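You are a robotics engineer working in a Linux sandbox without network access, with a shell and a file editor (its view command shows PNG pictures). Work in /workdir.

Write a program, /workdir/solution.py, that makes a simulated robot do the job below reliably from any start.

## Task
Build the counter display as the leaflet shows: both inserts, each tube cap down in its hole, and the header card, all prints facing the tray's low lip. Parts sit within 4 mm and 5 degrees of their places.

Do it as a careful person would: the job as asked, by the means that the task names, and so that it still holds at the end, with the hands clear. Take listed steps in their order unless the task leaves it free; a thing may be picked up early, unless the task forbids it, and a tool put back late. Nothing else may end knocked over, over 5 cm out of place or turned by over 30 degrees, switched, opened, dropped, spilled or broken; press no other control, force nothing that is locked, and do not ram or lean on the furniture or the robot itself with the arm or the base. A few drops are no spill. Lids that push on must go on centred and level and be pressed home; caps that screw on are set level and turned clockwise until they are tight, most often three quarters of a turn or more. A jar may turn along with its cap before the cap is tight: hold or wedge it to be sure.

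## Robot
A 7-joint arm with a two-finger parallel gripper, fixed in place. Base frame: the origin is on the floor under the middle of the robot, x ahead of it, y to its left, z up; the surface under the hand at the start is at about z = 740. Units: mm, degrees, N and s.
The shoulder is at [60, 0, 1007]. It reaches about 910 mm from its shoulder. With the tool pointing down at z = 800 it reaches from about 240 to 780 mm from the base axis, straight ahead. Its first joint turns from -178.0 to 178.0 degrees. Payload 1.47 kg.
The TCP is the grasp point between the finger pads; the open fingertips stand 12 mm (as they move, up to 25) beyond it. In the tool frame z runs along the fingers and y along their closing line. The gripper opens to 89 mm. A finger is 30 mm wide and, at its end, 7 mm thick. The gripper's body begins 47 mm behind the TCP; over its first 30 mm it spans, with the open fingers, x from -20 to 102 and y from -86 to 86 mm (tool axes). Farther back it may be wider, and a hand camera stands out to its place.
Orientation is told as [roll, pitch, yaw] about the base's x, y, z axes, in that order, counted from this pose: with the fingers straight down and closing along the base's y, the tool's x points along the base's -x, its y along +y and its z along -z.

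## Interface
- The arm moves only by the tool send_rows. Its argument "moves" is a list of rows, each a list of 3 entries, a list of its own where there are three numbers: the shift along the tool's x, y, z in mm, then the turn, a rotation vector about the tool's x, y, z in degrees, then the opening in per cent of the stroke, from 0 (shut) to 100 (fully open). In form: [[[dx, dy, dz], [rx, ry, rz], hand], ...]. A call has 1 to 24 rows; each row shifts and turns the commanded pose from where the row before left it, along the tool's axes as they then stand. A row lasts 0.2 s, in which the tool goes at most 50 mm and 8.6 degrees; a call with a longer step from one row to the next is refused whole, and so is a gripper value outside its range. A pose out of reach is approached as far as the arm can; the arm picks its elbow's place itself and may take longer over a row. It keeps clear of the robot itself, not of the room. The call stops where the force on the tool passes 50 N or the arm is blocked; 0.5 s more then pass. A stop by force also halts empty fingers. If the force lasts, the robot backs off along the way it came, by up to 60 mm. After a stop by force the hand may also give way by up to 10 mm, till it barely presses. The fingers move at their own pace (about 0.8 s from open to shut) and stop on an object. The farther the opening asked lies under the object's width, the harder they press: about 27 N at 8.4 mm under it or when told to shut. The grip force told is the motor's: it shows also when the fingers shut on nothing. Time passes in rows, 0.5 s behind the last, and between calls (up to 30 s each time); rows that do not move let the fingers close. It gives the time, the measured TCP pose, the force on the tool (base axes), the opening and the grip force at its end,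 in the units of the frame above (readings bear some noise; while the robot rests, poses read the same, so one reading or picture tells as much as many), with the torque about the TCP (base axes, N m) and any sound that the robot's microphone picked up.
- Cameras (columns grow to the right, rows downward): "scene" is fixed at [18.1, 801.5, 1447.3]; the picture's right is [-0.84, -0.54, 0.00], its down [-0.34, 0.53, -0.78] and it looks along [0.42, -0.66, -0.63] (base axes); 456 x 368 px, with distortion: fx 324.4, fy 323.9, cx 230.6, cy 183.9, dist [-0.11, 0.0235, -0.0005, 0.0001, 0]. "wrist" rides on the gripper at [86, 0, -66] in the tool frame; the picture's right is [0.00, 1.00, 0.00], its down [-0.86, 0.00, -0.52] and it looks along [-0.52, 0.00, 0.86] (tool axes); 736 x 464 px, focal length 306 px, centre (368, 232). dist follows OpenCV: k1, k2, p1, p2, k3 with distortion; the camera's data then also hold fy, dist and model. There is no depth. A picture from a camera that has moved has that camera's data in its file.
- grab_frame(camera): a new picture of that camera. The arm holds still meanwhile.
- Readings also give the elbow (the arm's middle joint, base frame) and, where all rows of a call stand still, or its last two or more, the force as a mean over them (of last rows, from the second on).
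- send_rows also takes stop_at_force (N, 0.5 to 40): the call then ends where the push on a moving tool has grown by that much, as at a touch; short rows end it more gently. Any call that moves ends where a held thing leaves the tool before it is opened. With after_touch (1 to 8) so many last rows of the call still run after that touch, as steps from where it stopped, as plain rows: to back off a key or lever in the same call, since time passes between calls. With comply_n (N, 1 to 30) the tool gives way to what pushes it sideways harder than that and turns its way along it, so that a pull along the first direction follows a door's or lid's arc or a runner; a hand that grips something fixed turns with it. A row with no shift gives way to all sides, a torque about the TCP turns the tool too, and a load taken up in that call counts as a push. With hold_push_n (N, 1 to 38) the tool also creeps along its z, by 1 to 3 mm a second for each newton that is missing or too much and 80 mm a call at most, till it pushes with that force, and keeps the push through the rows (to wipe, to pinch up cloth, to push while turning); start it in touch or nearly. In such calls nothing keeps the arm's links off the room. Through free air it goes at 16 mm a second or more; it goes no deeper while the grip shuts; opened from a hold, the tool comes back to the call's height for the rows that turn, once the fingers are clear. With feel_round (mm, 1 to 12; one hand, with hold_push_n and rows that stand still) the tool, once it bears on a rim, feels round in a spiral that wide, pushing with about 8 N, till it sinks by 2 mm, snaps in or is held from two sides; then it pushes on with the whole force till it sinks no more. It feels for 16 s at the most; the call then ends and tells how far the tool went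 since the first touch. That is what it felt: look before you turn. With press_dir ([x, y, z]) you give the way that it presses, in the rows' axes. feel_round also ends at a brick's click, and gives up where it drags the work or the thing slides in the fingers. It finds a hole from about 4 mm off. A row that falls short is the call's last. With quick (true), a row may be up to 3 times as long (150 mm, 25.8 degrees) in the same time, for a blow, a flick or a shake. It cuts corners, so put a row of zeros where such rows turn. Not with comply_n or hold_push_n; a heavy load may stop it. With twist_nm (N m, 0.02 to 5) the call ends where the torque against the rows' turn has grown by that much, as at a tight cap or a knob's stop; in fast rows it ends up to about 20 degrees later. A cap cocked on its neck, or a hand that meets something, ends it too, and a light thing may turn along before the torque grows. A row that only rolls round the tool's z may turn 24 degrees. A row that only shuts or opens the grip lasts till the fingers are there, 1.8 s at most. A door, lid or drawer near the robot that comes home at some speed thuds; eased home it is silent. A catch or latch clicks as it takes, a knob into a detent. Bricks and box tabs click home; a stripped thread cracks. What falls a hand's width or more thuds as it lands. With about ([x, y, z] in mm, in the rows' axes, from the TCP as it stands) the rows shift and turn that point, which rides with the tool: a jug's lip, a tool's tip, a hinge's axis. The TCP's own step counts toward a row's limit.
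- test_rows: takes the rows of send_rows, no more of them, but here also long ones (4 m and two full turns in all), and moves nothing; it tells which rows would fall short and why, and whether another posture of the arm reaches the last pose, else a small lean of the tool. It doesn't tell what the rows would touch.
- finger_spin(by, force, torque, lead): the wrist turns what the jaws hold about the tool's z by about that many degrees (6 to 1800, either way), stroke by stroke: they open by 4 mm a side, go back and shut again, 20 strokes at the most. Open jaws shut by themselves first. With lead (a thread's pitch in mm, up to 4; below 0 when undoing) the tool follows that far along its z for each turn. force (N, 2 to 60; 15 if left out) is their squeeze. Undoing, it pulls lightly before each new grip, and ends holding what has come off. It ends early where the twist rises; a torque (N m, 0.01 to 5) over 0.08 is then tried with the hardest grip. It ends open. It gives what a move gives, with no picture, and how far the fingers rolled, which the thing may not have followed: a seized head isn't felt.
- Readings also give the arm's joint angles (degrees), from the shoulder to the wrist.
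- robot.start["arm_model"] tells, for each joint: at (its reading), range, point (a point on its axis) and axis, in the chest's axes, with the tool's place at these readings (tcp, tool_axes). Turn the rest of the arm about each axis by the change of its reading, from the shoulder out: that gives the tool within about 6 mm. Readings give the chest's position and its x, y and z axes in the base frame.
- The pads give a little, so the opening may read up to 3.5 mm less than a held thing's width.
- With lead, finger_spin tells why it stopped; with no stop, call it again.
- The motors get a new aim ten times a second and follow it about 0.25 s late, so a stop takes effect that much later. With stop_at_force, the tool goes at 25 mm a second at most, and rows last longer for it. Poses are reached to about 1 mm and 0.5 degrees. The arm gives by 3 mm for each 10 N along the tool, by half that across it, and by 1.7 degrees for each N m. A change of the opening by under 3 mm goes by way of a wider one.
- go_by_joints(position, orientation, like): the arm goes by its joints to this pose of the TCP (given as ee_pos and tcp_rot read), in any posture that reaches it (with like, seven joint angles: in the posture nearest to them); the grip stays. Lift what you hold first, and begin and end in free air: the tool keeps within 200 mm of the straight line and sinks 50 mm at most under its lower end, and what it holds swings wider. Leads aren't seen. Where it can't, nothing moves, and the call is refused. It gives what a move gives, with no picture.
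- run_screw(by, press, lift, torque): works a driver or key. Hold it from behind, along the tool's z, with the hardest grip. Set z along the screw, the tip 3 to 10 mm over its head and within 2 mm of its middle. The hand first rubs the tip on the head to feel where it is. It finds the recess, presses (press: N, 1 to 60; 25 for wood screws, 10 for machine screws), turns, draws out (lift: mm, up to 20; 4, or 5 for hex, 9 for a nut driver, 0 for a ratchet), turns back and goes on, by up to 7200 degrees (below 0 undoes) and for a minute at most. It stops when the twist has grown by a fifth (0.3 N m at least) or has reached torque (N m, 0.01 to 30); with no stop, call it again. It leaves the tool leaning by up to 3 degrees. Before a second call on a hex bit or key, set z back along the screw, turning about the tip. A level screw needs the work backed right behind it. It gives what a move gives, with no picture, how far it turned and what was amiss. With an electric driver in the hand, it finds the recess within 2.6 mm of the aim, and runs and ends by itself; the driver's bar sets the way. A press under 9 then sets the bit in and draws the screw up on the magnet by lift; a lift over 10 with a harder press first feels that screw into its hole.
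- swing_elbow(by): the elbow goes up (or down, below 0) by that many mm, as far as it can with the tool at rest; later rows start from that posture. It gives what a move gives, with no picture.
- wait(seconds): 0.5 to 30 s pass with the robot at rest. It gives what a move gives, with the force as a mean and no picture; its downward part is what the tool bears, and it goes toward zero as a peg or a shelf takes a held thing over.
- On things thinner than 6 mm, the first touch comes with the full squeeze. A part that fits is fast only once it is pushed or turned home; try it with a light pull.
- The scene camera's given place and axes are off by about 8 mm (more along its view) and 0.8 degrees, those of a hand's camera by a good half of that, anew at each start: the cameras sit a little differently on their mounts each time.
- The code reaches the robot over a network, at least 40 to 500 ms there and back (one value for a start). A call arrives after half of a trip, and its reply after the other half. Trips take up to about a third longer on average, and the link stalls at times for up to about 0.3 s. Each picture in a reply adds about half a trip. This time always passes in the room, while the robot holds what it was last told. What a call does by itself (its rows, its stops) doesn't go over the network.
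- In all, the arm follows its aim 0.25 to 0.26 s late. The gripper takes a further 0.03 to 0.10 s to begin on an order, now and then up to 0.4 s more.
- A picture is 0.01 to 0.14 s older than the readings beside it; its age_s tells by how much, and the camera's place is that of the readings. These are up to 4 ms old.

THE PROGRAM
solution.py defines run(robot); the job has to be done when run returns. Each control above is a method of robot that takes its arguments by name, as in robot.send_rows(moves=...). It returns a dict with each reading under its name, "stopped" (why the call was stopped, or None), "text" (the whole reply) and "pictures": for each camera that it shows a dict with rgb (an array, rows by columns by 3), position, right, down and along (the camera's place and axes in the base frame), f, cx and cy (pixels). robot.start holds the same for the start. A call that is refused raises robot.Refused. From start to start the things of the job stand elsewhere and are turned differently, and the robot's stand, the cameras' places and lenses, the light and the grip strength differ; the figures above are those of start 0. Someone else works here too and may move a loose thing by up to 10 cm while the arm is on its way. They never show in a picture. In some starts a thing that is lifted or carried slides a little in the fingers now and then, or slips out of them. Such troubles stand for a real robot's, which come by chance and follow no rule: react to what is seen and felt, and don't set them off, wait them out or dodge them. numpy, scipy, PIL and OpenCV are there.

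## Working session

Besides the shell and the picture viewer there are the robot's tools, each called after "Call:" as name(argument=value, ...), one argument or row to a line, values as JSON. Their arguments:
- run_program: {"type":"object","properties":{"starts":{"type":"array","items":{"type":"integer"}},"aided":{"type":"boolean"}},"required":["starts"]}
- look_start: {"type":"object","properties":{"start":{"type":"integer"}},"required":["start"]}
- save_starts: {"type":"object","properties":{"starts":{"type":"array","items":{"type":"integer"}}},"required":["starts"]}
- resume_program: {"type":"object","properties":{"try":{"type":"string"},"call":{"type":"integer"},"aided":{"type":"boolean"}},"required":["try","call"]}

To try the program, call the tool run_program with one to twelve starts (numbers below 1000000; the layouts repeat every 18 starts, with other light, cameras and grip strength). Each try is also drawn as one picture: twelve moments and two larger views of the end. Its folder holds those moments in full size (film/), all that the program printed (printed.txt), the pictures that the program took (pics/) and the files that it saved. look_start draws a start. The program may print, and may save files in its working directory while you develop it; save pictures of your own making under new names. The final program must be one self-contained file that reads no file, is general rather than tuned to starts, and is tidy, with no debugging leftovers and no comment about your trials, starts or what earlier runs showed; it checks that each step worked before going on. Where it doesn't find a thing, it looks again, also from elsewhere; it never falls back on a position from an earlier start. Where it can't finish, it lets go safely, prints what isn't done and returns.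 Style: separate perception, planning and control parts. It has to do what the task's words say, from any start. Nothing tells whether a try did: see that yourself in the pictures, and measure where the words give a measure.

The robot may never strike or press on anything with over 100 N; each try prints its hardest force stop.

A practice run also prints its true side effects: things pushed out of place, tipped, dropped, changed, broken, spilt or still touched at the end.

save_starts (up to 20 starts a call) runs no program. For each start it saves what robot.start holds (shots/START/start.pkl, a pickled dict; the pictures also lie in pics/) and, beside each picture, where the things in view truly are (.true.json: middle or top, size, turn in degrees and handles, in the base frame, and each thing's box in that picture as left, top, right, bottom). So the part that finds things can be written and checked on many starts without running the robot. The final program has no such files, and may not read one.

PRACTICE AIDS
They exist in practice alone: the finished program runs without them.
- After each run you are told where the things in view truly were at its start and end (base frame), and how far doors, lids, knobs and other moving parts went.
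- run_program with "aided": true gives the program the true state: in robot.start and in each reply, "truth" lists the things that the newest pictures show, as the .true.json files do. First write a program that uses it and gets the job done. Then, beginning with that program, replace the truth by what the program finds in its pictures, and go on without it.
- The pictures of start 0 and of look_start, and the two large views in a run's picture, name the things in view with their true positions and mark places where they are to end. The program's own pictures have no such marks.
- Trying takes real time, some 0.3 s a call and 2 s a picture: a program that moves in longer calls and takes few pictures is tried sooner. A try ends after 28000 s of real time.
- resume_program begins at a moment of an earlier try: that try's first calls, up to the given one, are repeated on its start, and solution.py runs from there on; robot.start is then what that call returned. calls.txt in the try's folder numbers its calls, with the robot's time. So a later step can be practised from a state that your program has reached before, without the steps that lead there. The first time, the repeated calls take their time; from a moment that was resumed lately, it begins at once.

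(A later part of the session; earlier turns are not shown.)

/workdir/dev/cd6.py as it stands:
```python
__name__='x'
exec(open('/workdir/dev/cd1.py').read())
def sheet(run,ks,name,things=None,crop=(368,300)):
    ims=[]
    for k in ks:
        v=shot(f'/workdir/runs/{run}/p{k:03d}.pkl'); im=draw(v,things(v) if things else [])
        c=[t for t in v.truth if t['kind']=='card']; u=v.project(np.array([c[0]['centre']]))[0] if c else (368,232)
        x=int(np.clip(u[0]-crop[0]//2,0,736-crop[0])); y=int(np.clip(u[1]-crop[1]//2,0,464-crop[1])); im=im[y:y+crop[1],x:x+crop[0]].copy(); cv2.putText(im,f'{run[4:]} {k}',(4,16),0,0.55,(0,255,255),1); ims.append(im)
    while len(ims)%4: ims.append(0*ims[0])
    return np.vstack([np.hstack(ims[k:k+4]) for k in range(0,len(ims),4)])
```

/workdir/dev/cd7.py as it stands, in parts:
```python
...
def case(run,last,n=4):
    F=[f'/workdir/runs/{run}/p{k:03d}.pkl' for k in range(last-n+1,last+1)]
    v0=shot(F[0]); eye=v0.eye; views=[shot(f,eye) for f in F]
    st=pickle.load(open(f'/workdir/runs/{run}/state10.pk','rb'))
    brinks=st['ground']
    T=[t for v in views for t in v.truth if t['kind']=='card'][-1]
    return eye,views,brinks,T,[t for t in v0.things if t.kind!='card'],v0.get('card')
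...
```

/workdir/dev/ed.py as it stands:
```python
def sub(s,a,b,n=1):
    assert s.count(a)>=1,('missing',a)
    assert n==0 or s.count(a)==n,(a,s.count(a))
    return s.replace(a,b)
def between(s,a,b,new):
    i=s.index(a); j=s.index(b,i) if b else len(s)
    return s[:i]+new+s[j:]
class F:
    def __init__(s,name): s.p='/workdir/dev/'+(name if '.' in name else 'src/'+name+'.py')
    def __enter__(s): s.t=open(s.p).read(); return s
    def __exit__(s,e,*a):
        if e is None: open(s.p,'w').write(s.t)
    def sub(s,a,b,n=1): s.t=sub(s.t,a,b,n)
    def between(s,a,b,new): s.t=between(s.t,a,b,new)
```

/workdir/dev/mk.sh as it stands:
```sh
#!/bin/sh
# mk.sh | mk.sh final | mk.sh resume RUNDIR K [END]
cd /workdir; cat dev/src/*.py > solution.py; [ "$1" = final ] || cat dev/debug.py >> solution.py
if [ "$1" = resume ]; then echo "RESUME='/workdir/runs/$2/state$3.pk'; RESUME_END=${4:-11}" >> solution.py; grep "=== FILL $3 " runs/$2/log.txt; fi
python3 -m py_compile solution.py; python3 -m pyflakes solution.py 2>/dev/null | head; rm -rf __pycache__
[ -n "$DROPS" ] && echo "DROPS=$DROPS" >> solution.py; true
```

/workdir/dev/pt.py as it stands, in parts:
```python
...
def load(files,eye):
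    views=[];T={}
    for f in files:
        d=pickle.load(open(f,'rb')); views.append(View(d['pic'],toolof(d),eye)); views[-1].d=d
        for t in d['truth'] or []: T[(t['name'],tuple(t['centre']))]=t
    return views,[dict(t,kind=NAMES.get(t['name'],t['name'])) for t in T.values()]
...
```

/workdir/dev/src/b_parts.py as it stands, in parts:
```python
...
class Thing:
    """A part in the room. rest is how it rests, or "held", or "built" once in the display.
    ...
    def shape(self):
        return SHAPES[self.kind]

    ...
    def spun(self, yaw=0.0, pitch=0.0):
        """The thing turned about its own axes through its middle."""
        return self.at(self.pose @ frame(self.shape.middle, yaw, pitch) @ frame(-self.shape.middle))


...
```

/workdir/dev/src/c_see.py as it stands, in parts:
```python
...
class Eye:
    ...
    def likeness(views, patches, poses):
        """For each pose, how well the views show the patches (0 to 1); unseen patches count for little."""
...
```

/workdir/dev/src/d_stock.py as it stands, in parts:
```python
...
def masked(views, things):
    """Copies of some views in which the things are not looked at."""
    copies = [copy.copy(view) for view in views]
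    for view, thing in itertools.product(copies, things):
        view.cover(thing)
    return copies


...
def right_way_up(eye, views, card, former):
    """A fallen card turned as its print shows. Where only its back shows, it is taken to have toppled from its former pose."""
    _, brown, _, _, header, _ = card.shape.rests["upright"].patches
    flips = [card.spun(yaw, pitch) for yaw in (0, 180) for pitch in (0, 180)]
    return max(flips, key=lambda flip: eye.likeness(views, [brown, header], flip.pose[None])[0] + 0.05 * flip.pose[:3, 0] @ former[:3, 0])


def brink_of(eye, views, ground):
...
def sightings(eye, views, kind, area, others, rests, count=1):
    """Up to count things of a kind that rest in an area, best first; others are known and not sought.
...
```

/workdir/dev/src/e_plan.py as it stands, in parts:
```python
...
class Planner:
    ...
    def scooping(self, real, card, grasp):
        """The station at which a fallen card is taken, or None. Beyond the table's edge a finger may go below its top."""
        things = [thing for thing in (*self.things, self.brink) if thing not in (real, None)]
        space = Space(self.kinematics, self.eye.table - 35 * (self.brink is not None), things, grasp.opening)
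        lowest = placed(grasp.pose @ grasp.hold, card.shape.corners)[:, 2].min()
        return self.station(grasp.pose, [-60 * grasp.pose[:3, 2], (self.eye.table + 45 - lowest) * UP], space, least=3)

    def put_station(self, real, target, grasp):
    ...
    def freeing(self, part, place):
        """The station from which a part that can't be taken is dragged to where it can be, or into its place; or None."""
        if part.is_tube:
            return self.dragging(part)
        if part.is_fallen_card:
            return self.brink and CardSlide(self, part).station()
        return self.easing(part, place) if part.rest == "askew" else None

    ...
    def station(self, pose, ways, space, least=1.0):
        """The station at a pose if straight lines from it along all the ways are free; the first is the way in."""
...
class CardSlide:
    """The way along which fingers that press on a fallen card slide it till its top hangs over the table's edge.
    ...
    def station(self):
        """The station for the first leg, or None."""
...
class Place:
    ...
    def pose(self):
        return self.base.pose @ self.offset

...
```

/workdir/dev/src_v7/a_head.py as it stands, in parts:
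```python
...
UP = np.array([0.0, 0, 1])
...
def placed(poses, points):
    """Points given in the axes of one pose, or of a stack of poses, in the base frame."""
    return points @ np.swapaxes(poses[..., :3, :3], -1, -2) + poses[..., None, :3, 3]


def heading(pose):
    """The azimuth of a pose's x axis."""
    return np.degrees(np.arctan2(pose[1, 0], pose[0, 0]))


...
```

```bash
cd /workdir && cat dev/cd7.py dev/cdall.sh; awk '/=== FILL 10/{p=1} p' runs/044_start129/log.txt | grep -v display | uniq -f2 | cut -c1-170 | tail -n +27 | head -30; timeout 500 dev/cdall.sh 044_124 044_125 044_129
```

```text
exec(open('/workdir/dev/cd6.py').read())
def case(run,last,n=4):
    F=[f'/workdir/runs/{run}/p{k:03d}.pkl' for k in range(last-n+1,last+1)]
    v0=shot(F[0]); eye=v0.eye; views=[shot(f,eye) for f in F]
    st=pickle.load(open(f'/workdir/runs/{run}/state10.pk','rb'))
    brinks=st['ground']
    T=[t for v in views for t in v.truth if t['kind']=='card'][-1]
    return eye,views,brinks,T,[t for t in v0.things if t.kind!='card'],v0.get('card')
def cerr(c,T): return 'err %s yaw %.0f tilt %.0f/%d'%(c.middle-T['centre'],wrapped(heading(c.pose)-T['yaw']),np.degrees(np.arccos(c.pose[2,2])),T['tilt'])
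#!/bin/bash
cd /workdir; N=("$@"); H=$(( (${#N[@]}+1)/2 ))
python3 dev/cd5.py ${N[@]:0:$H} > /tmp/a.txt 2>&1 & python3 dev/cd5.py ${N[@]:$H} > /tmp/b.txt 2>&1; wait
cat /tmp/a.txt /tmp/b.txt | awk '/^0/{printf " | %s ",$1} /drag/{printf "d"} /MOVE/{printf "M"} /built/{printf "!"} /STUCK/{printf " STUCK"} /Error/{print}'; echo
width: 65.4
joint angles: [1.6, 28.7, -9.9, 114.7, 8.0, 36.9, 23.7]
elbow: [243.9, -2.3, 1239.4]
joints allow a turn about the tool's z of: [180.0, -24
 600  1020   dragged [584.8 -73.9 766.1] [-0.4, 0.3, -0.5] None
 600  1020   TROUBLE there is no room to take it
 602  1024 FIND card [ 532.4 -135.   740.5]
 618  1052   find_card p083 4
 646  1114   find_card p090 7
 646  1114   found False askew [ 532.4 -135.   740.5] hd 93 err [-128.6 -260.   -87.5 -139.5] tilt 29
 656  1155 STRAIGHTEN green tube err [-0.7  0.2  0.5 -0.4] tilt 0
 662  1163    stop: stopped in row 5: the force on the [653.6, 150.6, 904.6] [0.2, -0.3, 1.0] [-0.01, 0.04, 0.01] w 44.0
 663  1164 STRAIGHTEN pink tube err [ 9.6 -2.9 -1.5 12.5] tilt 14
 672  1175 STRAIGHTEN pink tube err [-0.7 -0.2  0.5  4.5] tilt 0
 678  1183    stop: stopped in row 3: the force on the [597.7, 143.6, 896.2] [0.9, -0.4, -0.3] [0.01, 0.02, 0.01] w 44.1
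 679  1184 STRAIGHTEN green tube err [1.7 1.8 0.5 0.4] tilt 0
 688  1195 STRAIGHTEN green tube err [ 0.4 -0.3  0.5  0.3] tilt 0
 698  1209 STRAIGHTEN cream tube err [ 0.5 -0.7  0.5  1.2] tilt 0
 698  1209   TROUBLE it is lost
 700  1212 FIND card [ 532.4 -135.   740.5]
 716  1242   find_card p100 4
 744  1301   find_card p107 7
 744  1301   found True askew [509.3 701.3 902.7] hd -180 err [-198.7  603.3   98.7  -62.9] tilt 51
Stopped: there is no card that can be found and taken. Not done: card.
 | 044_124 MdddM! | 044_125  STUCK | 044_129 dddM!
```

```bash
cd /workdir && cat /tmp/a.txt /tmp/b.txt; python3 - <<'E'
import cv2,numpy as np
ims=[cv2.imread(f'/tmp/cd5_044_{k}.png') for k in (124,125,129)]
cv2.imwrite('/tmp/v.png',np.hstack(ims))
E
```

```text
err [ 0.26  0.74 -0.29] yaw 0 tilt 21/21
044_124 [634.  -8. 870.] tilt 21 face up
   MOVE near True -> askew [555. 208. 810.] cost 10/0/47 tool z [ 0.02 -0.36 -0.93] hold [ 70.   0. 202.] 4.0s
   drag near False at [ 0.  0. 21.] way [ -7. 240.   0.] turn 34 j7 -71 0.8s 0.3s
   drag near False at [ 0.  0. 21.] way [ 52. -47.   0.] turn 0 j7 -85 0.7s 0.3s
   drag near False at [ 0.  0. 21.] way [-189.   -4.    0.] turn 53 j7 89 0.7s 0.3s
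   MOVE near False -> built [676.  33. 844.] cost 210/0/32 tool z [ 0.86  0.14 -0.5 ] hold [ 24.   0. 208.] 1.4s
err [ 0.91 -0.66 -0.13] yaw 0 tilt 91/90
044_125 [752. -87. 741.] tilt 91 face up
   STUCK 0.8s
err [-0.15 -0.    0.52] yaw -180 tilt 155/25
044_129 [686. 144. 832.] tilt 155 face down
   drag near True at [ 36. -53. -50.] way [-190. -226.    0.] turn -55 j7 5 0.5s 0.4s
   drag near False at [ 0.  0. 21.] way [  85. -210.    0.] turn -71 j7 44 0.6s 0.3s
   drag near False at [ 0.  0. 21.] way [-229.  -12.    0.] turn -57 j7 -83 0.8s 0.2s
   MOVE near False -> built [681. 229. 844.] cost 190/0/51 tool z [ 0.87  0.   -0.5 ] hold [ 70.   0. 202.] 1.5s
```

View /tmp/v.png

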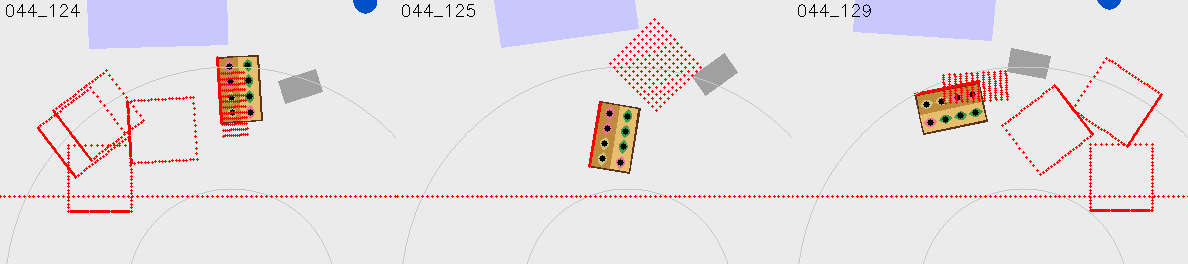

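```bash
cd /workdir && ls runs/04*/fc*.pk | wc -l; cat > dev/cd11.py <<'E'
import sys
A=sys.argv[1:]; sys.argv=sys.argv[:1]
exec(open('/workdir/dev/cd7.py').read())
for f in A:
    run=f.split('/')[1]; k=int(f[-6:-3])-1; d=pickle.load(open(f,'rb'))
    if d['n']!=4: continue
    try: eye,views,ground,T,things,c0=case(run,k,d['n'])
    except Exception as e: continue
    if T['tilt']>80 and k>0 and not run.endswith(('2','5')): continue
    things=[Thing(*t) for t in d['things']]
    area=np.clip(d['area'],ground.min(0).T-20,ground.max(0).T+60)
    for c in sightings(eye,views,'card',area,things,['askew']):
        _, brown, _, _, header, _ = c.shape.rests["upright"].patches
        flips=[c.spun(y,p) for y in (0,180) for p in (0,180)]
        mv=masked(views,[t for t in things if t.rest=='built'])
        print(run,k,'true yaw',T['yaw'],'tilt',T['tilt'],'|',' | '.join('%4.0f/%3.0f %.2f %.2f %4.1f'%(heading(q.pose),np.degrees(np.arccos(q.pose[2,2])),eye.likeness(views,[brown,header],q.pose[None])[0],eye.likeness(mv,[brown,header],q.pose[None])[0],q.pose[:3,0]@d['pose'][:3,0]) for q in flips),flush=True)
E
L=$(ls runs/04*/fc*.pk); N=$(echo "$L" | wc -l); (timeout 550 python3 dev/cd11.py $(echo "$L" | head -$((N/2))) > /tmp/a.txt 2>&1 &  timeout 550 python3 dev/cd11.py $(echo "$L" | tail -n +$((N/2+1))) > /tmp/b.txt 2>&1; wait); cat /tmp/a.txt /tmp/b.txt
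```

```text
73
042_start122 91 true yaw 178.0 tilt 61 |   -2/ 60 0.17 0.18 -1.0 |  178/120 0.17 0.17  1.0 |  178/ 60 0.35 0.35  1.0 |   -2/120 0.35 0.35 -1.0
042_start123 66 true yaw -166.0 tilt 72 | -166/ 72 0.96 0.96 -0.5 |   14/108 0.11 0.11  0.5 |   14/ 72 0.35 0.35  0.5 | -166/108 0.35 0.35 -0.5
043_start10 102 true yaw 177.0 tilt 72 |   -3/ 72 0.17 0.18 -1.0 |  177/108 0.18 0.18  1.0 |  177/ 72 0.35 0.35  1.0 |   -3/108 0.35 0.35 -1.0
043_start122 80 true yaw 179.0 tilt 63 |   -0/ 63 0.17 0.17 -1.0 |  180/117 0.17 0.17  1.0 |  180/ 63 0.35 0.35  1.0 |   -0/117 0.35 0.35 -1.0
043_start122 84 true yaw 150.0 tilt 82 |  -30/ 82 0.18 0.18 -0.8 |  150/ 98 0.18 0.18  0.8 |  150/ 82 0.35 0.35  0.8 |  -30/ 98 0.35 0.35 -0.8
043_start122 90 true yaw -88.0 tilt 90 |  -88/ 90 0.87 0.87  1.0 |   92/ 90 0.27 0.27 -1.0 |   92/ 90 0.35 0.35 -1.0 |  -88/ 90 0.35 0.35  1.0
043_start122 98 true yaw -32.0 tilt 90 |  148/ 90 0.28 0.28 -0.6 |  -32/ 90 0.94 0.94  0.6 |  -32/ 90 0.35 0.35  0.6 |  148/ 90 0.35 0.35 -0.6
043_start122 102 true yaw 22.0 tilt 90 | -158/ 90 0.13 0.13 -0.6 |   22/ 90 0.96 0.96  0.6 |   22/ 90 0.35 0.35  0.6 | -158/ 90 0.35 0.35 -0.6
043_start122 106 true yaw 22.0 tilt 90 |   22/ 90 0.96 0.96  1.0 | -158/ 90 0.20 0.20 -1.0 | -158/ 90 0.35 0.35 -1.0 |   22/ 90 0.35 0.35  1.0
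043_start122 110 true yaw 22.0 tilt 90 |   22/ 90 0.95 0.95  1.0 | -158/ 90 0.10 0.10 -1.0 | -158/ 90 0.35 0.35 -1.0 |   22/ 90 0.35 0.35  1.0
043_start122 114 true yaw 22.0 tilt 90 | -158/ 90 0.17 0.17 -1.0 |   22/ 90 0.97 0.97  1.0 |   22/ 90 0.35 0.35  1.0 | -158/ 90 0.35 0.35 -1.0
043_start122 118 true yaw 22.0 tilt 90 | -158/ 90 0.13 0.13 -1.0 |   22/ 90 0.97 0.97  1.0 |   22/ 90 0.35 0.35  1.0 | -158/ 90 0.35 0.35 -1.0
043_start122 122 true yaw 22.0 tilt 90 |   22/ 90 0.96 0.96  1.0 | -158/ 90 0.19 0.19 -1.0 | -158/ 90 0.35 0.35 -1.0 |   22/ 90 0.35 0.35  1.0
043_start122 126 true yaw 22.0 tilt 90 | -158/ 90 0.10 0.10 -1.0 |   22/ 90 0.95 0.95  1.0 |   22/ 90 0.35 0.35  1.0 | -158/ 90 0.35 0.35 -1.0
043_start122 130 true yaw 23.0 tilt 90 |   22/ 90 0.97 0.97  1.0 | -158/ 90 0.17 0.17 -1.0 | -158/ 90 0.35 0.35 -1.0 |   22/ 90 0.35 0.35  1.0
043_start122 134 true yaw 23.0 tilt 90 |   23/ 90 0.97 0.97  1.0 | -157/ 90 0.13 0.13 -1.0 | -157/ 90 0.35 0.35 -1.0 |   23/ 90 0.35 0.35  1.0
043_start122 138 true yaw 23.0 tilt 90 | -157/ 90 0.20 0.20 -1.0 |   23/ 90 0.97 0.97  1.0 |   23/ 90 0.35 0.35  1.0 | -157/ 90 0.35 0.35 -1.0
043_start122 142 true yaw 23.0 tilt 90 | -157/ 90 0.10 0.10 -1.0 |   23/ 90 0.95 0.95  1.0 |   23/ 90 0.35 0.35  1.0 | -157/ 90 0.35 0.35 -1.0
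043_start122 146 true yaw 23.0 tilt 90 | -157/ 90 0.17 0.17 -1.0 |   23/ 90 0.97 0.97  1.0 |   23/ 90 0.35 0.35  1.0 | -157/ 90 0.35 0.35 -1.0
043_start122 150 true yaw 23.0 tilt 90 |   23/ 90 0.97 0.97  1.0 | -157/ 90 0.12 0.12 -1.0 | -157/ 90 0.35 0.35 -1.0 |   23/ 90 0.35 0.35  1.0
043_start122 154 true yaw 23.0 tilt 90 | -157/ 90 0.20 0.20 -1.0 |   23/ 90 0.96 0.96  1.0 |   23/ 90 0.35 0.35  1.0 | -157/ 90 0.35 0.35 -1.0
043_start122 158 true yaw 23.0 tilt 90 | -157/ 90 0.10 0.10 -1.0 |   23/ 90 0.95 0.95  1.0 |   23/ 90 0.35 0.35  1.0 | -157/ 90 0.35 0.35 -1.0
043_start122 162 true yaw 23.0 tilt 90 |   23/ 90 0.97 0.97  1.0 | -157/ 90 0.17 0.17 -1.0 | -157/ 90 0.35 0.35 -1.0 |   23/ 90 0.35 0.35  1.0
043_start122 166 true yaw 23.0 tilt 90 | -157/ 90 0.12 0.12 -1.0 |   23/ 90 0.97 0.97  1.0 |   23/ 90 0.35 0.35  1.0 | -157/ 90 0.35 0.35 -1.0
043_start122 170 true yaw 23.0 tilt 90 | -157/ 90 0.19 0.19 -1.0 |   23/ 90 0.96 0.96  1.0 |   23/ 90 0.35 0.35  1.0 | -157/ 90 0.35 0.35 -1.0
043_start122 174 true yaw 24.0 tilt 90 |   23/ 90 0.95 0.95  1.0 | -157/ 90 0.10 0.10 -1.0 | -157/ 90 0.35 0.35 -1.0 |   23/ 90 0.35 0.35  1.0
043_start124 95 true yaw 3.0 tilt 22 |    3/ 21 0.82 0.92  1.0 | -177/159 0.11 0.13 -1.0 | -177/ 21 0.12 0.18 -1.0 |    3/159 0.17 0.22  1.0
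043_start124 109 true yaw 2.0 tilt 22 |    2/ 22 0.84 0.94  1.0 | -178/158 0.15 0.12 -1.0 | -178/ 22 0.14 0.18 -1.0 |    2/158 0.17 0.22  1.0
043_start3 83 true yaw -94.0 tilt 56 |   86/ 56 0.19 0.19 -1.0 |  -94/124 0.13 0.13  1.0 |  -94/ 56 0.35 0.35  1.0 |   86/124 0.35 0.35 -1.0
044_start122 73 true yaw 178.0 tilt 61 |   -2/ 61 0.17 0.17 -1.0 |  178/119 0.17 0.17  1.0 |  178/ 61 0.35 0.35  1.0 |   -2/119 0.35 0.35 -1.0
044_start122 77 true yaw 155.0 tilt 83 |  155/ 96 0.18 0.18  0.9 |  -25/ 84 0.18 0.18 -0.9 |  -25/ 96 0.35 0.35 -0.9 |  155/ 84 0.35 0.35  0.9
044_start124 87 true yaw 3.0 tilt 21 | -177/ 21 0.11 0.17 -1.0 |    3/159 0.22 0.26  1.0 |    3/ 21 0.87 0.88  1.0 | -177/159 0.12 0.13 -1.0
044_start125 71 true yaw -46.0 tilt 90 |  -46/ 91 0.98 0.98  1.0 |  134/ 89 0.12 0.12 -1.0 |  134/ 91 0.35 0.35 -1.0 |  -46/ 89 0.35 0.35  1.0
044_start126 65 true yaw -156.0 tilt 77 |   23/ 77 0.21 0.21 -0.8 | -157/103 0.27 0.27  0.8 | -157/ 77 0.35 0.35  0.8 |   23/103 0.35 0.35 -0.8
044_start129 79 true yaw -87.0 tilt 25 |   93/ 25 0.15 0.16 -1.0 |  -87/155 0.18 0.18  1.0 |  -87/ 25 0.19 0.20  1.0 |   93/155 0.46 0.46 -1.0
044_start132 73 true yaw -90.0 tilt 108 |  -90/ 72 0.18 0.18  0.8 |   90/108 0.18 0.18 -0.8 |   90/ 72 0.35 0.35 -0.8 |  -90/108 0.35 0.35  0.8
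044_start132 77 true yaw -88.0 tilt 90 |   92/ 90 0.18 0.18 -1.0 |  -88/ 90 0.18 0.18  1.0 |  -88/ 90 0.35 0.35  1.0 |   92/ 90 0.35 0.35 -1.0
044_start133 72 true yaw -145.0 tilt 52 |   35/ 53 0.18 0.18 -1.0 | -145/127 0.17 0.17  1.0 | -145/ 53 0.35 0.35  1.0 |   35/127 0.35 0.35 -1.0
044_start134 72 true yaw -154.0 tilt 36 |   26/ 37 0.29 0.28 -1.0 | -154/143 0.25 0.20  1.0 | -154/ 37 0.35 0.35  1.0 |   26/143 0.35 0.35 -1.0
```

```bash
cd /workdir && python3 - <<'E'
exec(open('/workdir/dev/ed.py').read())
with F('d_stock') as f:
    f.sub("""    return max(flips, key=lambda flip: eye.likeness(views, [brown, header], flip.pose[None])[0] + 0.05 * flip.pose[:3, 0] @ former[:3, 0])
""","""    return max(flips, key=lambda flip: eye.likeness(views, [brown, header], flip.pose[None])[0]
               + 0.2 * flip.pose[:3, 0] @ former[:3, 0] + 0.05 * flip.pose[2, 2])
""")
with F('e_plan') as f:
    f.sub('''        """The station at which a fallen card is taken, or None. Beyond the table's edge a finger may go below its top."""
''','''        """The station at which a fallen card is taken, or None.

        Beyond the table's edge a finger may go below its top. A card that has fallen onto the display is lifted over the tubes.
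        """
''')
    f.sub("""        return self.station(grasp.pose, [-60 * grasp.pose[:3, 2], (self.eye.table + 45 - lowest) * UP], space, least=3)
""","""        level = self.eye.table + (155 if placed(card.pose, card.shape.corners)[:, 2].min() > self.eye.table + 25 else 45)
        return self.station(grasp.pose, [-60 * grasp.pose[:3, 2], (level - lowest) * UP], space, least=3)
""")
    f.sub("""            return self.brink and CardSlide(self, part).station()
""","""            return CardSlide(self, part).station() if self.brink and abs(part.pose[2, 2]) < 0.8 else None
""")
E
rm -f /tmp/cardsetup_044_129.pk; timeout 500 dev/cdall.sh 044_124 044_129 044_134 044_133; cat /tmp/a.txt /tmp/b.txt
```

```text
 | 044_124 MdddM! | 044_129 MddM! | 044_134 MdM! | 044_133 MddM!
044_124 [634.  -8. 870.] tilt 21 face up
   MOVE near True -> askew [555. 208. 810.] cost 10/0/47 tool z [ 0.02 -0.36 -0.93] hold [ 70.   0. 202.] 3.9s
   drag near False at [ 0.  0. 21.] way [ -7. 240.   0.] turn 34 j7 -71 0.8s 0.3s
   drag near False at [ 0.  0. 21.] way [ 52. -47.   0.] turn 0 j7 -85 0.7s 0.3s
   drag near False at [ 0.  0. 21.] way [-189.   -4.    0.] turn 53 j7 89 0.7s 0.3s
   MOVE near False -> built [676.  33. 844.] cost 210/0/32 tool z [ 0.86  0.14 -0.5 ] hold [ 24.   0. 208.] 1.4s
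err [-0.15 -0.    0.52] yaw 0 tilt 25/25
044_129 [686. 144. 832.] tilt 25 face down
   MOVE near True -> askew [527. -71. 810.] cost 10/0/64 tool z [ 0.42  0.02 -0.91] hold [ 70.   0. 202.] 4.8s
   drag near False at [ 0.  0. 21.] way [  94. -218.    0.] turn -73 j7 -102 1.0s 0.3s
   drag near False at [ 0.  0. 21.] way [-211.   -8.    0.] turn -20 j7 -48 1.1s 0.2s
   MOVE near False -> built [681. 229. 844.] cost 190/0/51 tool z [ 0.87  0.   -0.5 ] hold [ 70.   0. 202.] 1.5s
err [ 0.29 -0.01  0.68] yaw 0 tilt 37/36
044_134 [671. -33. 822.] tilt 37 face down
   MOVE near True -> askew [ 529. -254.  810.] cost 10/4/69 tool z [ 0.27 -0.53 -0.8 ] hold [ 70.   0. 202.] 3.2s
   drag near False at [ 0.  0. 21.] way [-68. -32.   0.] turn -26 j7 -55 1.3s 0.3s
   MOVE near False -> built [600.  86. 844.] cost 190/0/34 tool z [ 0.87 -0.   -0.5 ] hold [ 70.   0. 202.] 1.6s
err [-0.21 -0.    0.68] yaw 0 tilt 53/52
044_133 [629. -35. 803.] tilt 53 face down
   MOVE near True -> askew [ 477. -178.  810.] cost 129/0/65 tool z [ 0.81 -0.27 -0.53] hold [ 45.   0. 256.] 2.8s
   drag near False at [ 0.  0. 21.] way [  93. -144.    0.] turn -41 j7 62 0.8s 0.4s
   drag near False at [ 0.  0. 21.] way [-209.   -5.    0.] turn -54 j7 -86 0.9s 0.3s
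   MOVE near False -> built [510.  25. 844.] cost 190/0/33 tool z [ 0.87  0.01 -0.5 ] hold [ 70.   0. 202.] 1.6s
```

```bash
cd /workdir && dev/mk.sh && echo "CARDDROP=[4,7,10,9,16,5,9,12,19,6,8,14]" >> solution.py && tail -3 solution.py
```

```text
    L=open('log.txt').read(); print([l for l in L.split('\n') if l.startswith('Stopped')],'troubles',L.count('TROUBLE'),'finds',L.count('FIND'),'misfits',L.count('enter False'))
    print('calls',SPY.n,'pics',SPY.k,'sim %.0f real %.0f cpu %.0f'%(SPY.t,time.time()-t0,time.process_time()),err,endcheck())
CARDDROP=[4,7,10,9,16,5,9,12,19,6,8,14]
```

Call:
run_program(
  starts=[124,129,131,135,136,137,138,139,140,141],
  aided=true,
)

```text
start 124: the program ran to its end; ended at 781 s after 166 calls; force stops 0; side effects: none; picture: runs/045_start124/film.png
truly, at the start (base frame, mm): display tray middle [678.0, -25.0, 759.0], turned 3.0 degrees; tall display insert middle [671.0, 323.0, 767.0], turned -98.0 degrees; low display insert middle [573.0, 309.0, 756.0], turned -82.0 degrees; header card middle [684.0, -211.0, 848.0], turned -73.0 degrees; body cream travel tube middle [440.0, 426.0, 748.0], turned -66.0 degrees; body cream travel tube middle [432.0, -179.0, 748.0], turned -83.0 degrees; foot balm travel tube middle [431.0, 282.0, 748.0], turned -86.0 degrees; foot balm travel tube middle [547.0, -367.0, 748.0], turned -60.0 degrees; foot balm travel tube middle [473.0, -45.0, 748.0], turned -46.0 degrees; hand cream travel tube middle [459.0, 350.0, 748.0], turned -92.0 degrees; hand cream travel tube middle [562.0, -163.0, 748.0], turned -117.0 degrees; hand cream travel tube middle [563.0, 91.0, 748.0], turned -74.0 degrees; slotted block middle [687.0, -211.0, 757.0], turned -73.0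 degrees
truly, at the end (base frame, mm): display tray middle [683.0, -84.0, 759.0], turned 17.0 degrees; tall display insert middle [691.0, -116.0, 771.0], turned -163.0 degrees; low display insert middle [581.0, 282.0, 756.0], turned -113.0 degrees; header card middle [697.0, -244.0, 848.0], turned -73.0 degrees; body cream travel tube middle [440.0, 426.0, 748.0], turned -66.0 degrees; body cream travel tube middle [432.0, -179.0, 748.0], turned -83.0 degrees; foot balm travel tube middle [431.0, 282.0, 748.0], turned -86.0 degrees; foot balm travel tube middle [547.0, -367.0, 748.0], turned -60.0 degrees; foot balm travel tube middle [473.0, -45.0, 748.0], turned -46.0 degrees; hand cream travel tube middle [459.0, 350.0, 748.0], turned -92.0 degrees; hand cream travel tube middle [561.0, -165.0, 748.0], turned -123.0 degrees; hand cream travel tube middle [563.0, 91.0, 748.0], turned -74.0 degrees; display leaflet middle [901.0, 223.0, 873.0], turned -88.0 degrees
['Stopped: could not place the low insert: there is no free way for the arm. Not done: low insert, cream tube, cream tube, pink tube, pink tube, pink tube, green tube, green tube, green tube, card.'] troubles 24 finds 1 misfits 0
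calls 166 pics 26 sim 781 real 1299 cpu 541  END card [218.4, 90.0, 0.0] rest [413.5, 140.0, 98.0]

start 129: the program ran to its end; ended at 1325 s after 757 calls; force stops 0; side effects: none; picture: runs/045_start129/film.png
truly, at the start (base frame, mm): display tray middle [622.0, 218.0, 759.0], turned -79.0 degrees; tall display insert middle [711.0, 469.0, 767.0], turned -69.0 degrees; low display insert middle [572.0, 551.0, 756.0], turned 73.0 degrees; header card middle [753.0, -16.0, 848.0], turned -101.0 degrees; body cream travel tube middle [446.0, 608.0, 748.0], turned -98.0 degrees; body cream travel tube middle [496.0, -30.0, 748.0], turned -84.0 degrees; foot balm travel tube middle [430.0, 430.0, 748.0], turned -105.0 degrees; foot balm travel tube middle [472.0, -212.0, 748.0], turned -100.0 degrees; foot balm travel tube middle [500.0, 49.0, 748.0], turned -103.0 degrees; hand cream travel tube middle [429.0, 507.0, 748.0], turned -76.0 degrees; hand cream travel tube middle [443.0, -111.0, 748.0], turned -72.0 degrees; hand cream travel tube middle [434.0, 312.0, 748.0], turned -61.0 degrees
truly, at the end (base frame, mm): display tray middle [623.0, 218.0, 759.0], turned -79.0 degrees; tall display insert middle [648.0, 223.0, 771.0], turned 101.0 degrees; low display insert middle [593.0, 213.0, 760.0], turned -78.0 degrees; header card middle [680.0, 230.0, 844.0], turned -79.0 degrees; body cream travel tube middle [635.0, 293.0, 830.0], turned -79.0 degrees; body cream travel tube middle [643.0, 247.0, 830.0], turned -79.0 degrees; foot balm travel tube middle [652.0, 200.0, 830.0], turned -79.0 degrees; foot balm travel tube middle [579.0, 282.0, 808.0], turned -78.0 degrees; foot balm travel tube middle [663.0, 154.0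, 830.0], turned -79.0 degrees; hand cream travel tube middle [589.0, 236.0, 808.0], turned -78.0 degrees; hand cream travel tube middle [598.0, 191.0, 808.0], turned -78.0 degrees; hand cream travel tube middle [606.0, 144.0, 808.0], turned -78.0 degrees; display leaflet middle [937.0, 300.0, 873.0], turned -95.0 degrees; slotted block middle [757.0, -17.0, 757.0], turned -101.0 degrees
[] troubles 3 finds 4 misfits 0
calls 757 pics 100 sim 1325 real 961 cpu 146  END card [1.0, 0.0, 0.0] rest [2.3, 1.0, 0.0]

start 131: the program ran to its end; ended at 1169 s after 748 calls; force stops 0; side effects: none; picture: runs/045_start131/film.png
truly, at the start (base frame, mm): display tray middle [498.0, 141.0, 759.0], turned -28.0 degrees; tall display insert middle [578.0, 474.0, 767.0], turned -84.0 degrees; low display insert middle [476.0, 383.0, 756.0], turned -96.0 degrees; header card middle [494.0, -116.0, 848.0], turned -90.0 degrees; body cream travel tube middle [369.0, 535.0, 748.0], turned -96.0 degrees; body cream travel tube middle [366.0, -88.0, 748.0], turned -85.0 degrees; foot balm travel tube middle [363.0, 383.0, 748.0], turned -87.0 degrees; foot balm travel tube middle [427.0, -285.0, 748.0], turned -108.0 degrees; foot balm travel tube middle [361.0, -9.0, 748.0], turned -95.0 degrees; hand cream travel tube middle [345.0, 464.0, 748.0], turned -104.0 degrees; hand cream travel tube middle [352.0, -198.0, 748.0], turned -92.0 degrees; hand cream travel tube middle [338.0, 295.0, 748.0], turned -110.0 degrees
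truly, at the end (base frame, mm): display tray middle [499.0, 143.0, 759.0], turned -28.0 degrees; tall display insert middle [511.0, 166.0, 771.0], turned -28.0 degrees; low display insert middle [485.0, 115.0, 760.0], turned 152.0 degrees; header card middle [528.0, 196.0, 844.0], turned -28.0 degrees; body cream travel tube middle [491.0, 176.0, 830.0], turned -28.0 degrees; body cream travel tube middle [449.0, 198.0, 830.0], turned -28.0 degrees; foot balm travel tube middle [574.0, 132.0, 830.0], turned -28.0 degrees; foot balm travel tube middle [422.0, 148.0, 808.0], turned -28.0 degrees; foot balm travel tube middle [532.0, 154.0, 830.0], turned -28.0 degrees; hand cream travel tube middle [547.0, 81.0, 808.0], turned -28.0 degrees; hand cream travel tube middle [505.0, 103.0, 808.0], turned -28.0 degrees; hand cream travel tube middle [463.0, 126.0, 808.0], turned -28.0 degrees; display leaflet middle [773.0, 399.0, 873.0], turned -86.0 degrees
[] troubles 3 finds 3 misfits 0
calls 748 pics 94 sim 1169 real 920 cpu 149  END card [1.9, 0.0, 1.0] rest [1.4, 0.0, 0.0]

start 135: the program ran to its end; ended at 1035 s after 659 calls; force stops 0; side effects: none; picture: runs/045_start135/film.png
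truly, at the start (base frame, mm): display tray middle [516.0, 209.0, 759.0], turned 21.0 degrees; tall display insert middle [664.0, 458.0, 767.0], turned -99.0 degrees; low display insert middle [563.0, 567.0, 756.0], turned -83.0 degrees; header card middle [617.0, -57.0, 848.0], turned -101.0 degrees; body cream travel tube middle [400.0, 599.0, 748.0], turned -97.0 degrees; body cream travel tube middle [424.0, -33.0, 748.0], turned -78.0 degrees; foot balm travel tube middle [400.0, 425.0, 748.0], turned -91.0 degrees; foot balm travel tube middle [461.0, -209.0, 748.0], turned -100.0 degrees; foot balm travel tube middle [447.0, 65.0, 748.0], turned -85.0 degrees; hand cream travel tube middle [448.0, 523.0, 748.0], turned -98.0 degrees; hand cream travel tube middle [472.0, -130.0, 748.0], turned -89.0 degrees; hand cream travel tube middle [430.0, 348.0, 748.0], turned -92.0 degrees; slotted block middle [620.0, -58.0, 757.0], turned -101.0 degrees
truly, at the end (base frame, mm): display tray middle [516.0, 211.0, 759.0], turned 21.0 degrees; tall display insert middle [507.0, 235.0, 771.0], turned 21.0 degrees; low display insert middle [527.0, 183.0, 760.0], turned 21.0 degrees; header card middle [493.0, 265.0, 844.0], turned 21.0 degrees; body cream travel tube middle [486.0, 227.0, 830.0], turned 21.0 degrees; body cream travel tube middle [442.0, 210.0, 830.0], turned 21.0 degrees; foot balm travel tube middle [573.0, 261.0, 830.0], turned 21.0 degrees; foot balm travel tube middle [462.0, 157.0, 808.0], turned 21.0 degrees; foot balm travel tube middle [529.0, 244.0, 830.0], turned 21.0 degrees; hand cream travel tube middle [593.0, 209.0, 808.0], turned 21.0 degrees; hand cream travel tube middle [549.0, 191.0, 808.0], turned 21.0 degrees; hand cream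 travel tube middle [505.0, 174.0, 808.0], turned 21.0 degrees; display leaflet middle [854.0, 358.0, 873.0], turned -89.0 degrees
[] troubles 2 finds 2 misfits 0
calls 659 pics 84 sim 1035 real 807 cpu 134  END card [2.1, 0.0, 0.0] rest [1.9, 0.0, 0.0]

start 136: the program ran to its end; ended at 1698 s after 940 calls; force stops 0; side effects: none; picture: runs/045_start136/film.png
truly, at the start (base frame, mm): display tray middle [614.0, 148.0, 759.0], turned 176.0 degrees; tall display insert middle [745.0, 378.0, 767.0], turned 93.0 degrees; low display insert middle [635.0, 501.0, 756.0], turned -92.0 degrees; header card middle [730.0, -160.0, 848.0], turned -103.0 degrees; body cream travel tube middle [491.0, 563.0, 748.0], turned -91.0 degrees; body cream travel tube middle [479.0, -91.0, 748.0], turned -100.0 degrees; foot balm travel tube middle [494.0, 372.0, 748.0], turned -96.0 degrees; foot balm travel tube middle [613.0, -287.0, 748.0], turned -59.0 degrees; foot balm travel tube middle [628.0, 1.0, 748.0], turned -89.0 degrees; hand cream travel tube middle [503.0, 478.0, 748.0], turned -103.0 degrees; hand cream travel tube middle [565.0, -201.0, 748.0], turned -91.0 degrees; hand cream travel tube middle [533.0, 304.0, 748.0], turned -97.0 degrees
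truly, at the end (base frame, mm): display tray middle [615.0, 147.0, 759.0], turned 176.0 degrees; tall display insert middle [613.0, 122.0, 771.0], turned 176.0 degrees; low display insert middle [617.0, 180.0, 760.0], turned -4.0 degrees; header card middle [609.0, 86.0, 844.0], turned 176.0 degrees; body cream travel tube middle [683.0, 116.0, 830.0], turned 175.0 degrees; body cream travel tube middle [637.0, 119.0, 830.0], turned 176.0 degrees; foot balm travel tube middle [590.0, 124.0, 830.0], turned 176.0 degrees; foot balm travel tube middle [687.0, 176.0, 808.0], turned 176.0 degrees; foot balm travel tube middle [543.0, 126.0, 830.0], turned 175.0 degrees; hand cream travel tube middle [594.0, 182.0, 808.0], turned 176.0 degrees; hand cream travel tube middle [641.0, 179.0, 808.0], turned 176.0 degrees; hand cream travel tube middle [547.0, 186.0, 808.0], turned 176.0 degrees; display leaflet middle [957.0, 205.0, 873.0], turned -80.0 degrees; slotted block middle [742.0, -162.0, 757.0], turned -103.0 degrees
[] troubles 7 finds 7 misfits 0
calls 940 pics 120 sim 1698 real 1142 cpu 188  END card [3.1, 0.0, 2.0] rest [3.0, 1.0, 0.0]

start 137: the program ran to its end; ended at 1195 s after 687 calls; force stops 0; side effects: none; picture: runs/045_start137/film.png
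truly, at the start (base frame, mm): display tray middle [699.0, 79.0, 759.0], turned 91.0 degrees; tall display insert middle [679.0, 330.0, 767.0], turned -84.0 degrees; low display insert middle [588.0, 328.0, 756.0], turned -94.0 degrees; header card middle [631.0, -195.0, 848.0], turned -97.0 degrees; body cream travel tube middle [562.0, 483.0, 748.0], turned -96.0 degrees; body cream travel tube middle [512.0, -186.0, 748.0], turned -87.0 degrees; foot balm travel tube middle [471.0, 281.0, 748.0], turned -81.0 degrees; foot balm travel tube middle [553.0, -349.0, 748.0], turned -64.0 degrees; foot balm travel tube middle [510.0, -112.0, 748.0], turned -78.0 degrees; hand cream travel tube middle [474.0, 385.0, 748.0], turned -111.0 degrees; hand cream travel tube middle [482.0, -260.0, 748.0], turned -105.0 degrees; hand cream travel tube middle [544.0, 108.0, 748.0], turned -83.0 degrees; slotted block middle [634.0, -195.0, 757.0], turned -97.0 degrees
truly, at the end (base frame, mm): display tray middle [698.0, 79.0, 759.0], turned 91.0 degrees; tall display insert middle [673.0, 79.0, 771.0], turned -89.0 degrees; low display insert middle [728.0, 81.0, 760.0], turned -89.0 degrees; header card middle [640.0, 80.0, 844.0], turned 91.0 degrees; body cream travel tube middle [673.0, 57.0, 830.0], turned 91.0 degrees; body cream travel tube middle [674.0, 10.0, 830.0], turned 91.0 degrees; foot balm travel tube middle [672.0, 149.0, 830.0], turned 91.0 degrees; foot balm travel tube middle [729.0, 11.0, 808.0], turned 90.0 degrees; foot balm travel tube middle [672.0, 103.0, 830.0], turned 91.0 degrees; hand cream travel tube middle [727.0, 152.0, 808.0], turned 91.0 degrees; hand cream travel tube middle [728.0, 105.0, 808.0], turned 91.0 degrees; hand cream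 travel tube middle [728.0, 58.0, 808.0], turned 91.0 degrees; slotted block middle [633.0, -195.0, 757.0], turned -97.0 degrees; display leaflet middle [915.0, 251.0, 873.0], turned -85.0 degrees
[] troubles 2 finds 2 misfits 0
calls 687 pics 80 sim 1195 real 845 cpu 154  END card [2.1, 0.0, 0.0] rest [2.5, 1.0, 0.0]

start 138: the program ran to its end; ended at 1726 s after 931 calls; force stops 0; side effects: none; picture: runs/045_start138/film.png
truly, at the start (base frame, mm): display tray middle [603.0, 43.0, 759.0], turned -163.0 degrees; tall display insert middle [668.0, 349.0, 767.0], turned -90.0 degrees; low display insert middle [573.0, 337.0, 756.0], turned -86.0 degrees; header card middle [733.0, -268.0, 848.0], turned -77.0 degrees; body cream travel tube middle [429.0, 410.0, 748.0], turned -95.0 degrees; body cream travel tube middle [476.0, -183.0, 748.0], turned -73.0 degrees; foot balm travel tube middle [429.0, 291.0, 748.0], turned -88.0 degrees; foot balm travel tube middle [565.0, -398.0, 748.0], turned -102.0 degrees; foot balm travel tube middle [444.0, -82.0, 748.0], turned -89.0 degrees; hand cream travel tube middle [460.0, 350.0, 748.0], turned -92.0 degrees; hand cream travel tube middle [576.0, -313.0, 748.0], turned -112.0 degrees; hand cream travel tube middle [519.0, 183.0, 748.0], turned -91.0 degrees; slotted block middle [736.0, -268.0, 757.0], turned -77.0 degrees
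truly, at the end (base frame, mm): display tray middle [604.0, 42.0, 759.0], turned -163.0 degrees; tall display insert middle [612.0, 17.0, 771.0], turned -163.0 degrees; low display insert middle [595.0, 71.0, 760.0], turned -163.0 degrees; header card middle [621.0, -11.0, 844.0], turned -163.0 degrees; body cream travel tube middle [680.0, 37.0, 830.0], turned -163.0 degrees; body cream travel tube middle [635.0, 24.0, 830.0], turned -163.0 degrees; foot balm travel tube middle [591.0, 11.0, 830.0], turned -163.0 degrees; foot balm travel tube middle [662.0, 92.0, 808.0], turned -163.0 degrees; foot balm travel tube middle [545.0, -3.0, 830.0], turned -163.0 degrees; hand cream travel tube middle [572.0, 65.0, 808.0], turned -163.0 degrees; hand cream travel tube middle [618.0, 78.0, 808.0], turned -163.0 degrees; hand cream travel tube middle [529.0, 51.0, 808.0], turned -163.0 degrees; display leaflet middle [850.0, 133.0, 873.0], turned -88.0 degrees
[] troubles 6 finds 7 misfits 1
calls 931 pics 115 sim 1726 real 1131 cpu 181  END card [3.1, 0.0, 2.0] rest [2.1, 0.0, 0.0]

start 139: the program ran to its end; ended at 2099 s after 968 calls; force stops 0; side effects: none; picture: runs/045_start139/film.png
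truly, at the start (base frame, mm): display tray middle [624.0, 129.0, 759.0], turned 3.0 degrees; tall display insert middle [742.0, 459.0, 767.0], turned -89.0 degrees; low display insert middle [635.0, 450.0, 756.0], turned -94.0 degrees; header card middle [697.0, -146.0, 848.0], turned -129.0 degrees; body cream travel tube middle [514.0, 525.0, 748.0], turned -88.0 degrees; body cream travel tube middle [517.0, -86.0, 748.0], turned -102.0 degrees; foot balm travel tube middle [526.0, 372.0, 748.0], turned -91.0 degrees; foot balm travel tube middle [510.0, -282.0, 748.0], turned -66.0 degrees; foot balm travel tube middle [573.0, 17.0, 748.0], turned -83.0 degrees; hand cream travel tube middle [511.0, 450.0, 748.0], turned -83.0 degrees; hand cream travel tube middle [519.0, -180.0, 748.0], turned -96.0 degrees; hand cream travel tube middle [573.0, 242.0, 748.0], turned -80.0 degrees
truly, at the end (base frame, mm): display tray middle [625.0, 130.0, 759.0], turned 3.0 degrees; tall display insert middle [623.0, 155.0, 771.0], turned -176.0 degrees; low display insert middle [627.0, 99.0, 760.0], turned 3.0 degrees; header card middle [658.0, 26.0, 852.0], turned -61.0 degrees; body cream travel tube middle [601.0, 154.0, 830.0], turned 4.0 degrees; body cream travel tube middle [553.0, 152.0, 830.0], turned 4.0 degrees; foot balm travel tube middle [694.0, 161.0, 830.0], turned 4.0 degrees; foot balm travel tube middle [556.0, 94.0, 808.0], turned 4.0 degrees; foot balm travel tube middle [648.0, 156.0, 830.0], turned 3.0 degrees; hand cream travel tube middle [698.0, 103.0, 808.0], turned 4.0 degrees; hand cream travel tube middle [606.0, 105.0, 809.0], turned -5.0 degrees; hand cream travel tube middle [650.0, 101.0, 808.0], turned 4.0 degrees; slotted block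 middle [699.0, -147.0, 757.0], turned -129.0 degrees
['Stopped: could not place the card: there is no free way for the arm. Not done: card.'] troubles 53 finds 6 misfits 0
calls 968 pics 116 sim 2099 real 1988 cpu 796  END card [185.5, 65.0, 18.0] rest [2.0, 1.0, 1.0]

start 140: the program ran to its end; ended at 1422 s after 815 calls; force stops 0; side effects: none; picture: runs/045_start140/film.png
truly, at the start (base frame, mm): display tray middle [599.0, 227.0, 759.0], turned 177.0 degrees; tall display insert middle [662.0, 442.0, 767.0], turned -102.0 degrees; low display insert middle [544.0, 454.0, 756.0], turned -94.0 degrees; header card middle [633.0, -45.0, 848.0], turned -91.0 degrees; body cream travel tube middle [491.0, 629.0, 748.0], turned -103.0 degrees; body cream travel tube middle [439.0, -46.0, 748.0], turned -91.0 degrees; foot balm travel tube middle [432.0, 424.0, 748.0], turned -93.0 degrees; foot balm travel tube middle [499.0, -254.0, 748.0], turned -111.0 degrees; foot balm travel tube middle [479.0, 83.0, 748.0], turned -50.0 degrees; hand cream travel tube middle [387.0, 504.0, 748.0], turned -106.0 degrees; hand cream travel tube middle [466.0, -148.0, 748.0], turned -120.0 degrees; hand cream travel tube middle [395.0, 225.0, 748.0], turned -97.0 degrees; slotted block middle [636.0, -45.0, 757.0], turned -91.0 degrees
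truly, at the end (base frame, mm): display tray middle [600.0, 226.0, 759.0], turned 177.0 degrees; tall display insert middle [598.0, 204.0, 771.0], turned -3.0 degrees; low display insert middle [602.0, 259.0, 760.0], turned 177.0 degrees; header card middle [596.0, 168.0, 844.0], turned 177.0 degrees; body cream travel tube middle [669.0, 199.0, 830.0], turned 177.0 degrees; body cream travel tube middle [622.0, 202.0, 830.0], turned 177.0 degrees; foot balm travel tube middle [574.0, 206.0, 830.0], turned 177.0 degrees; foot balm travel tube middle [673.0, 256.0, 808.0], turned 177.0 degrees; foot balm travel tube middle [528.0, 209.0, 830.0], turned 177.0 degrees; hand cream travel tube middle [580.0, 261.0, 808.0], turned 176.0 degrees; hand cream travel tube middle [627.0, 258.0, 808.0], turned 176.0 degrees; hand cream travel tube middle [532.0, 263.0, 808.0], turned 177.0 degrees; display leaflet middle [860.0, 319.0, 873.0], turned -100.0 degrees; slotted block middle [634.0, -52.0, 757.0], turned -88.0 degrees
[] troubles 5 finds 6 misfits 0
calls 815 pics 107 sim 1422 real 1124 cpu 216  END card [1.1, 0.0, 0.0] rest [4.6, 1.0, 0.0]

start 141: the program ran to its end; ended at 1116 s after 717 calls; force stops 0; side effects: none; picture: runs/045_start141/film.png
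truly, at the start (base frame, mm): display tray middle [560.0, 5.0, 759.0], turned -5.0 degrees; tall display insert middle [742.0, 263.0, 767.0], turned 81.0 degrees; low display insert middle [605.0, 349.0, 756.0], turned -83.0 degrees; header card middle [737.0, -214.0, 848.0], turned -91.0 degrees; body cream travel tube middle [456.0, 365.0, 748.0], turned -84.0 degrees; body cream travel tube middle [468.0, -233.0, 748.0], turned -102.0 degrees; foot balm travel tube middle [441.0, 229.0, 748.0], turned -98.0 degrees; foot balm travel tube middle [585.0, -397.0, 748.0], turned -100.0 degrees; foot balm travel tube middle [585.0, -107.0, 748.0], turned -87.0 degrees; hand cream travel tube middle [446.0, 296.0, 748.0], turned -97.0 degrees; hand cream travel tube middle [446.0, -334.0, 748.0], turned -134.0 degrees; hand cream travel tube middle [585.0, 170.0, 748.0], turned -61.0 degrees
truly, at the end (base frame, mm): display tray middle [561.0, 6.0, 759.0], turned -5.0 degrees; tall display insert middle [564.0, 31.0, 771.0], turned 175.0 degrees; low display insert middle [559.0, -26.0, 760.0], turned 175.0 degrees; header card middle [567.0, 62.0, 844.0], turned -6.0 degrees; body cream travel tube middle [541.0, 34.0, 830.0], turned -6.0 degrees; body cream travel tube middle [494.0, 37.0, 830.0], turned -5.0 degrees; foot balm travel tube middle [634.0, 26.0, 830.0], turned -5.0 degrees; foot balm travel tube middle [490.0, -20.0, 808.0], turned -5.0 degrees; foot balm travel tube middle [589.0, 30.0, 830.0], turned -6.0 degrees; hand cream travel tube middle [631.0, -32.0, 808.0], turned -5.0 degrees; hand cream travel tube middle [584.0, -28.0, 808.0], turned -5.0 degrees; hand cream travel tube middle [535.0, -25.0, 808.0], turned -5.0 degrees; display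 leaflet middle [927.0, 194.0, 873.0], turned -99.0 degrees
[] troubles 3 finds 4 misfits 0
calls 717 pics 88 sim 1116 real 862 cpu 144  END card [2.6, 1.0, 1.0] rest [2.6, 1.0, 0.0]
```

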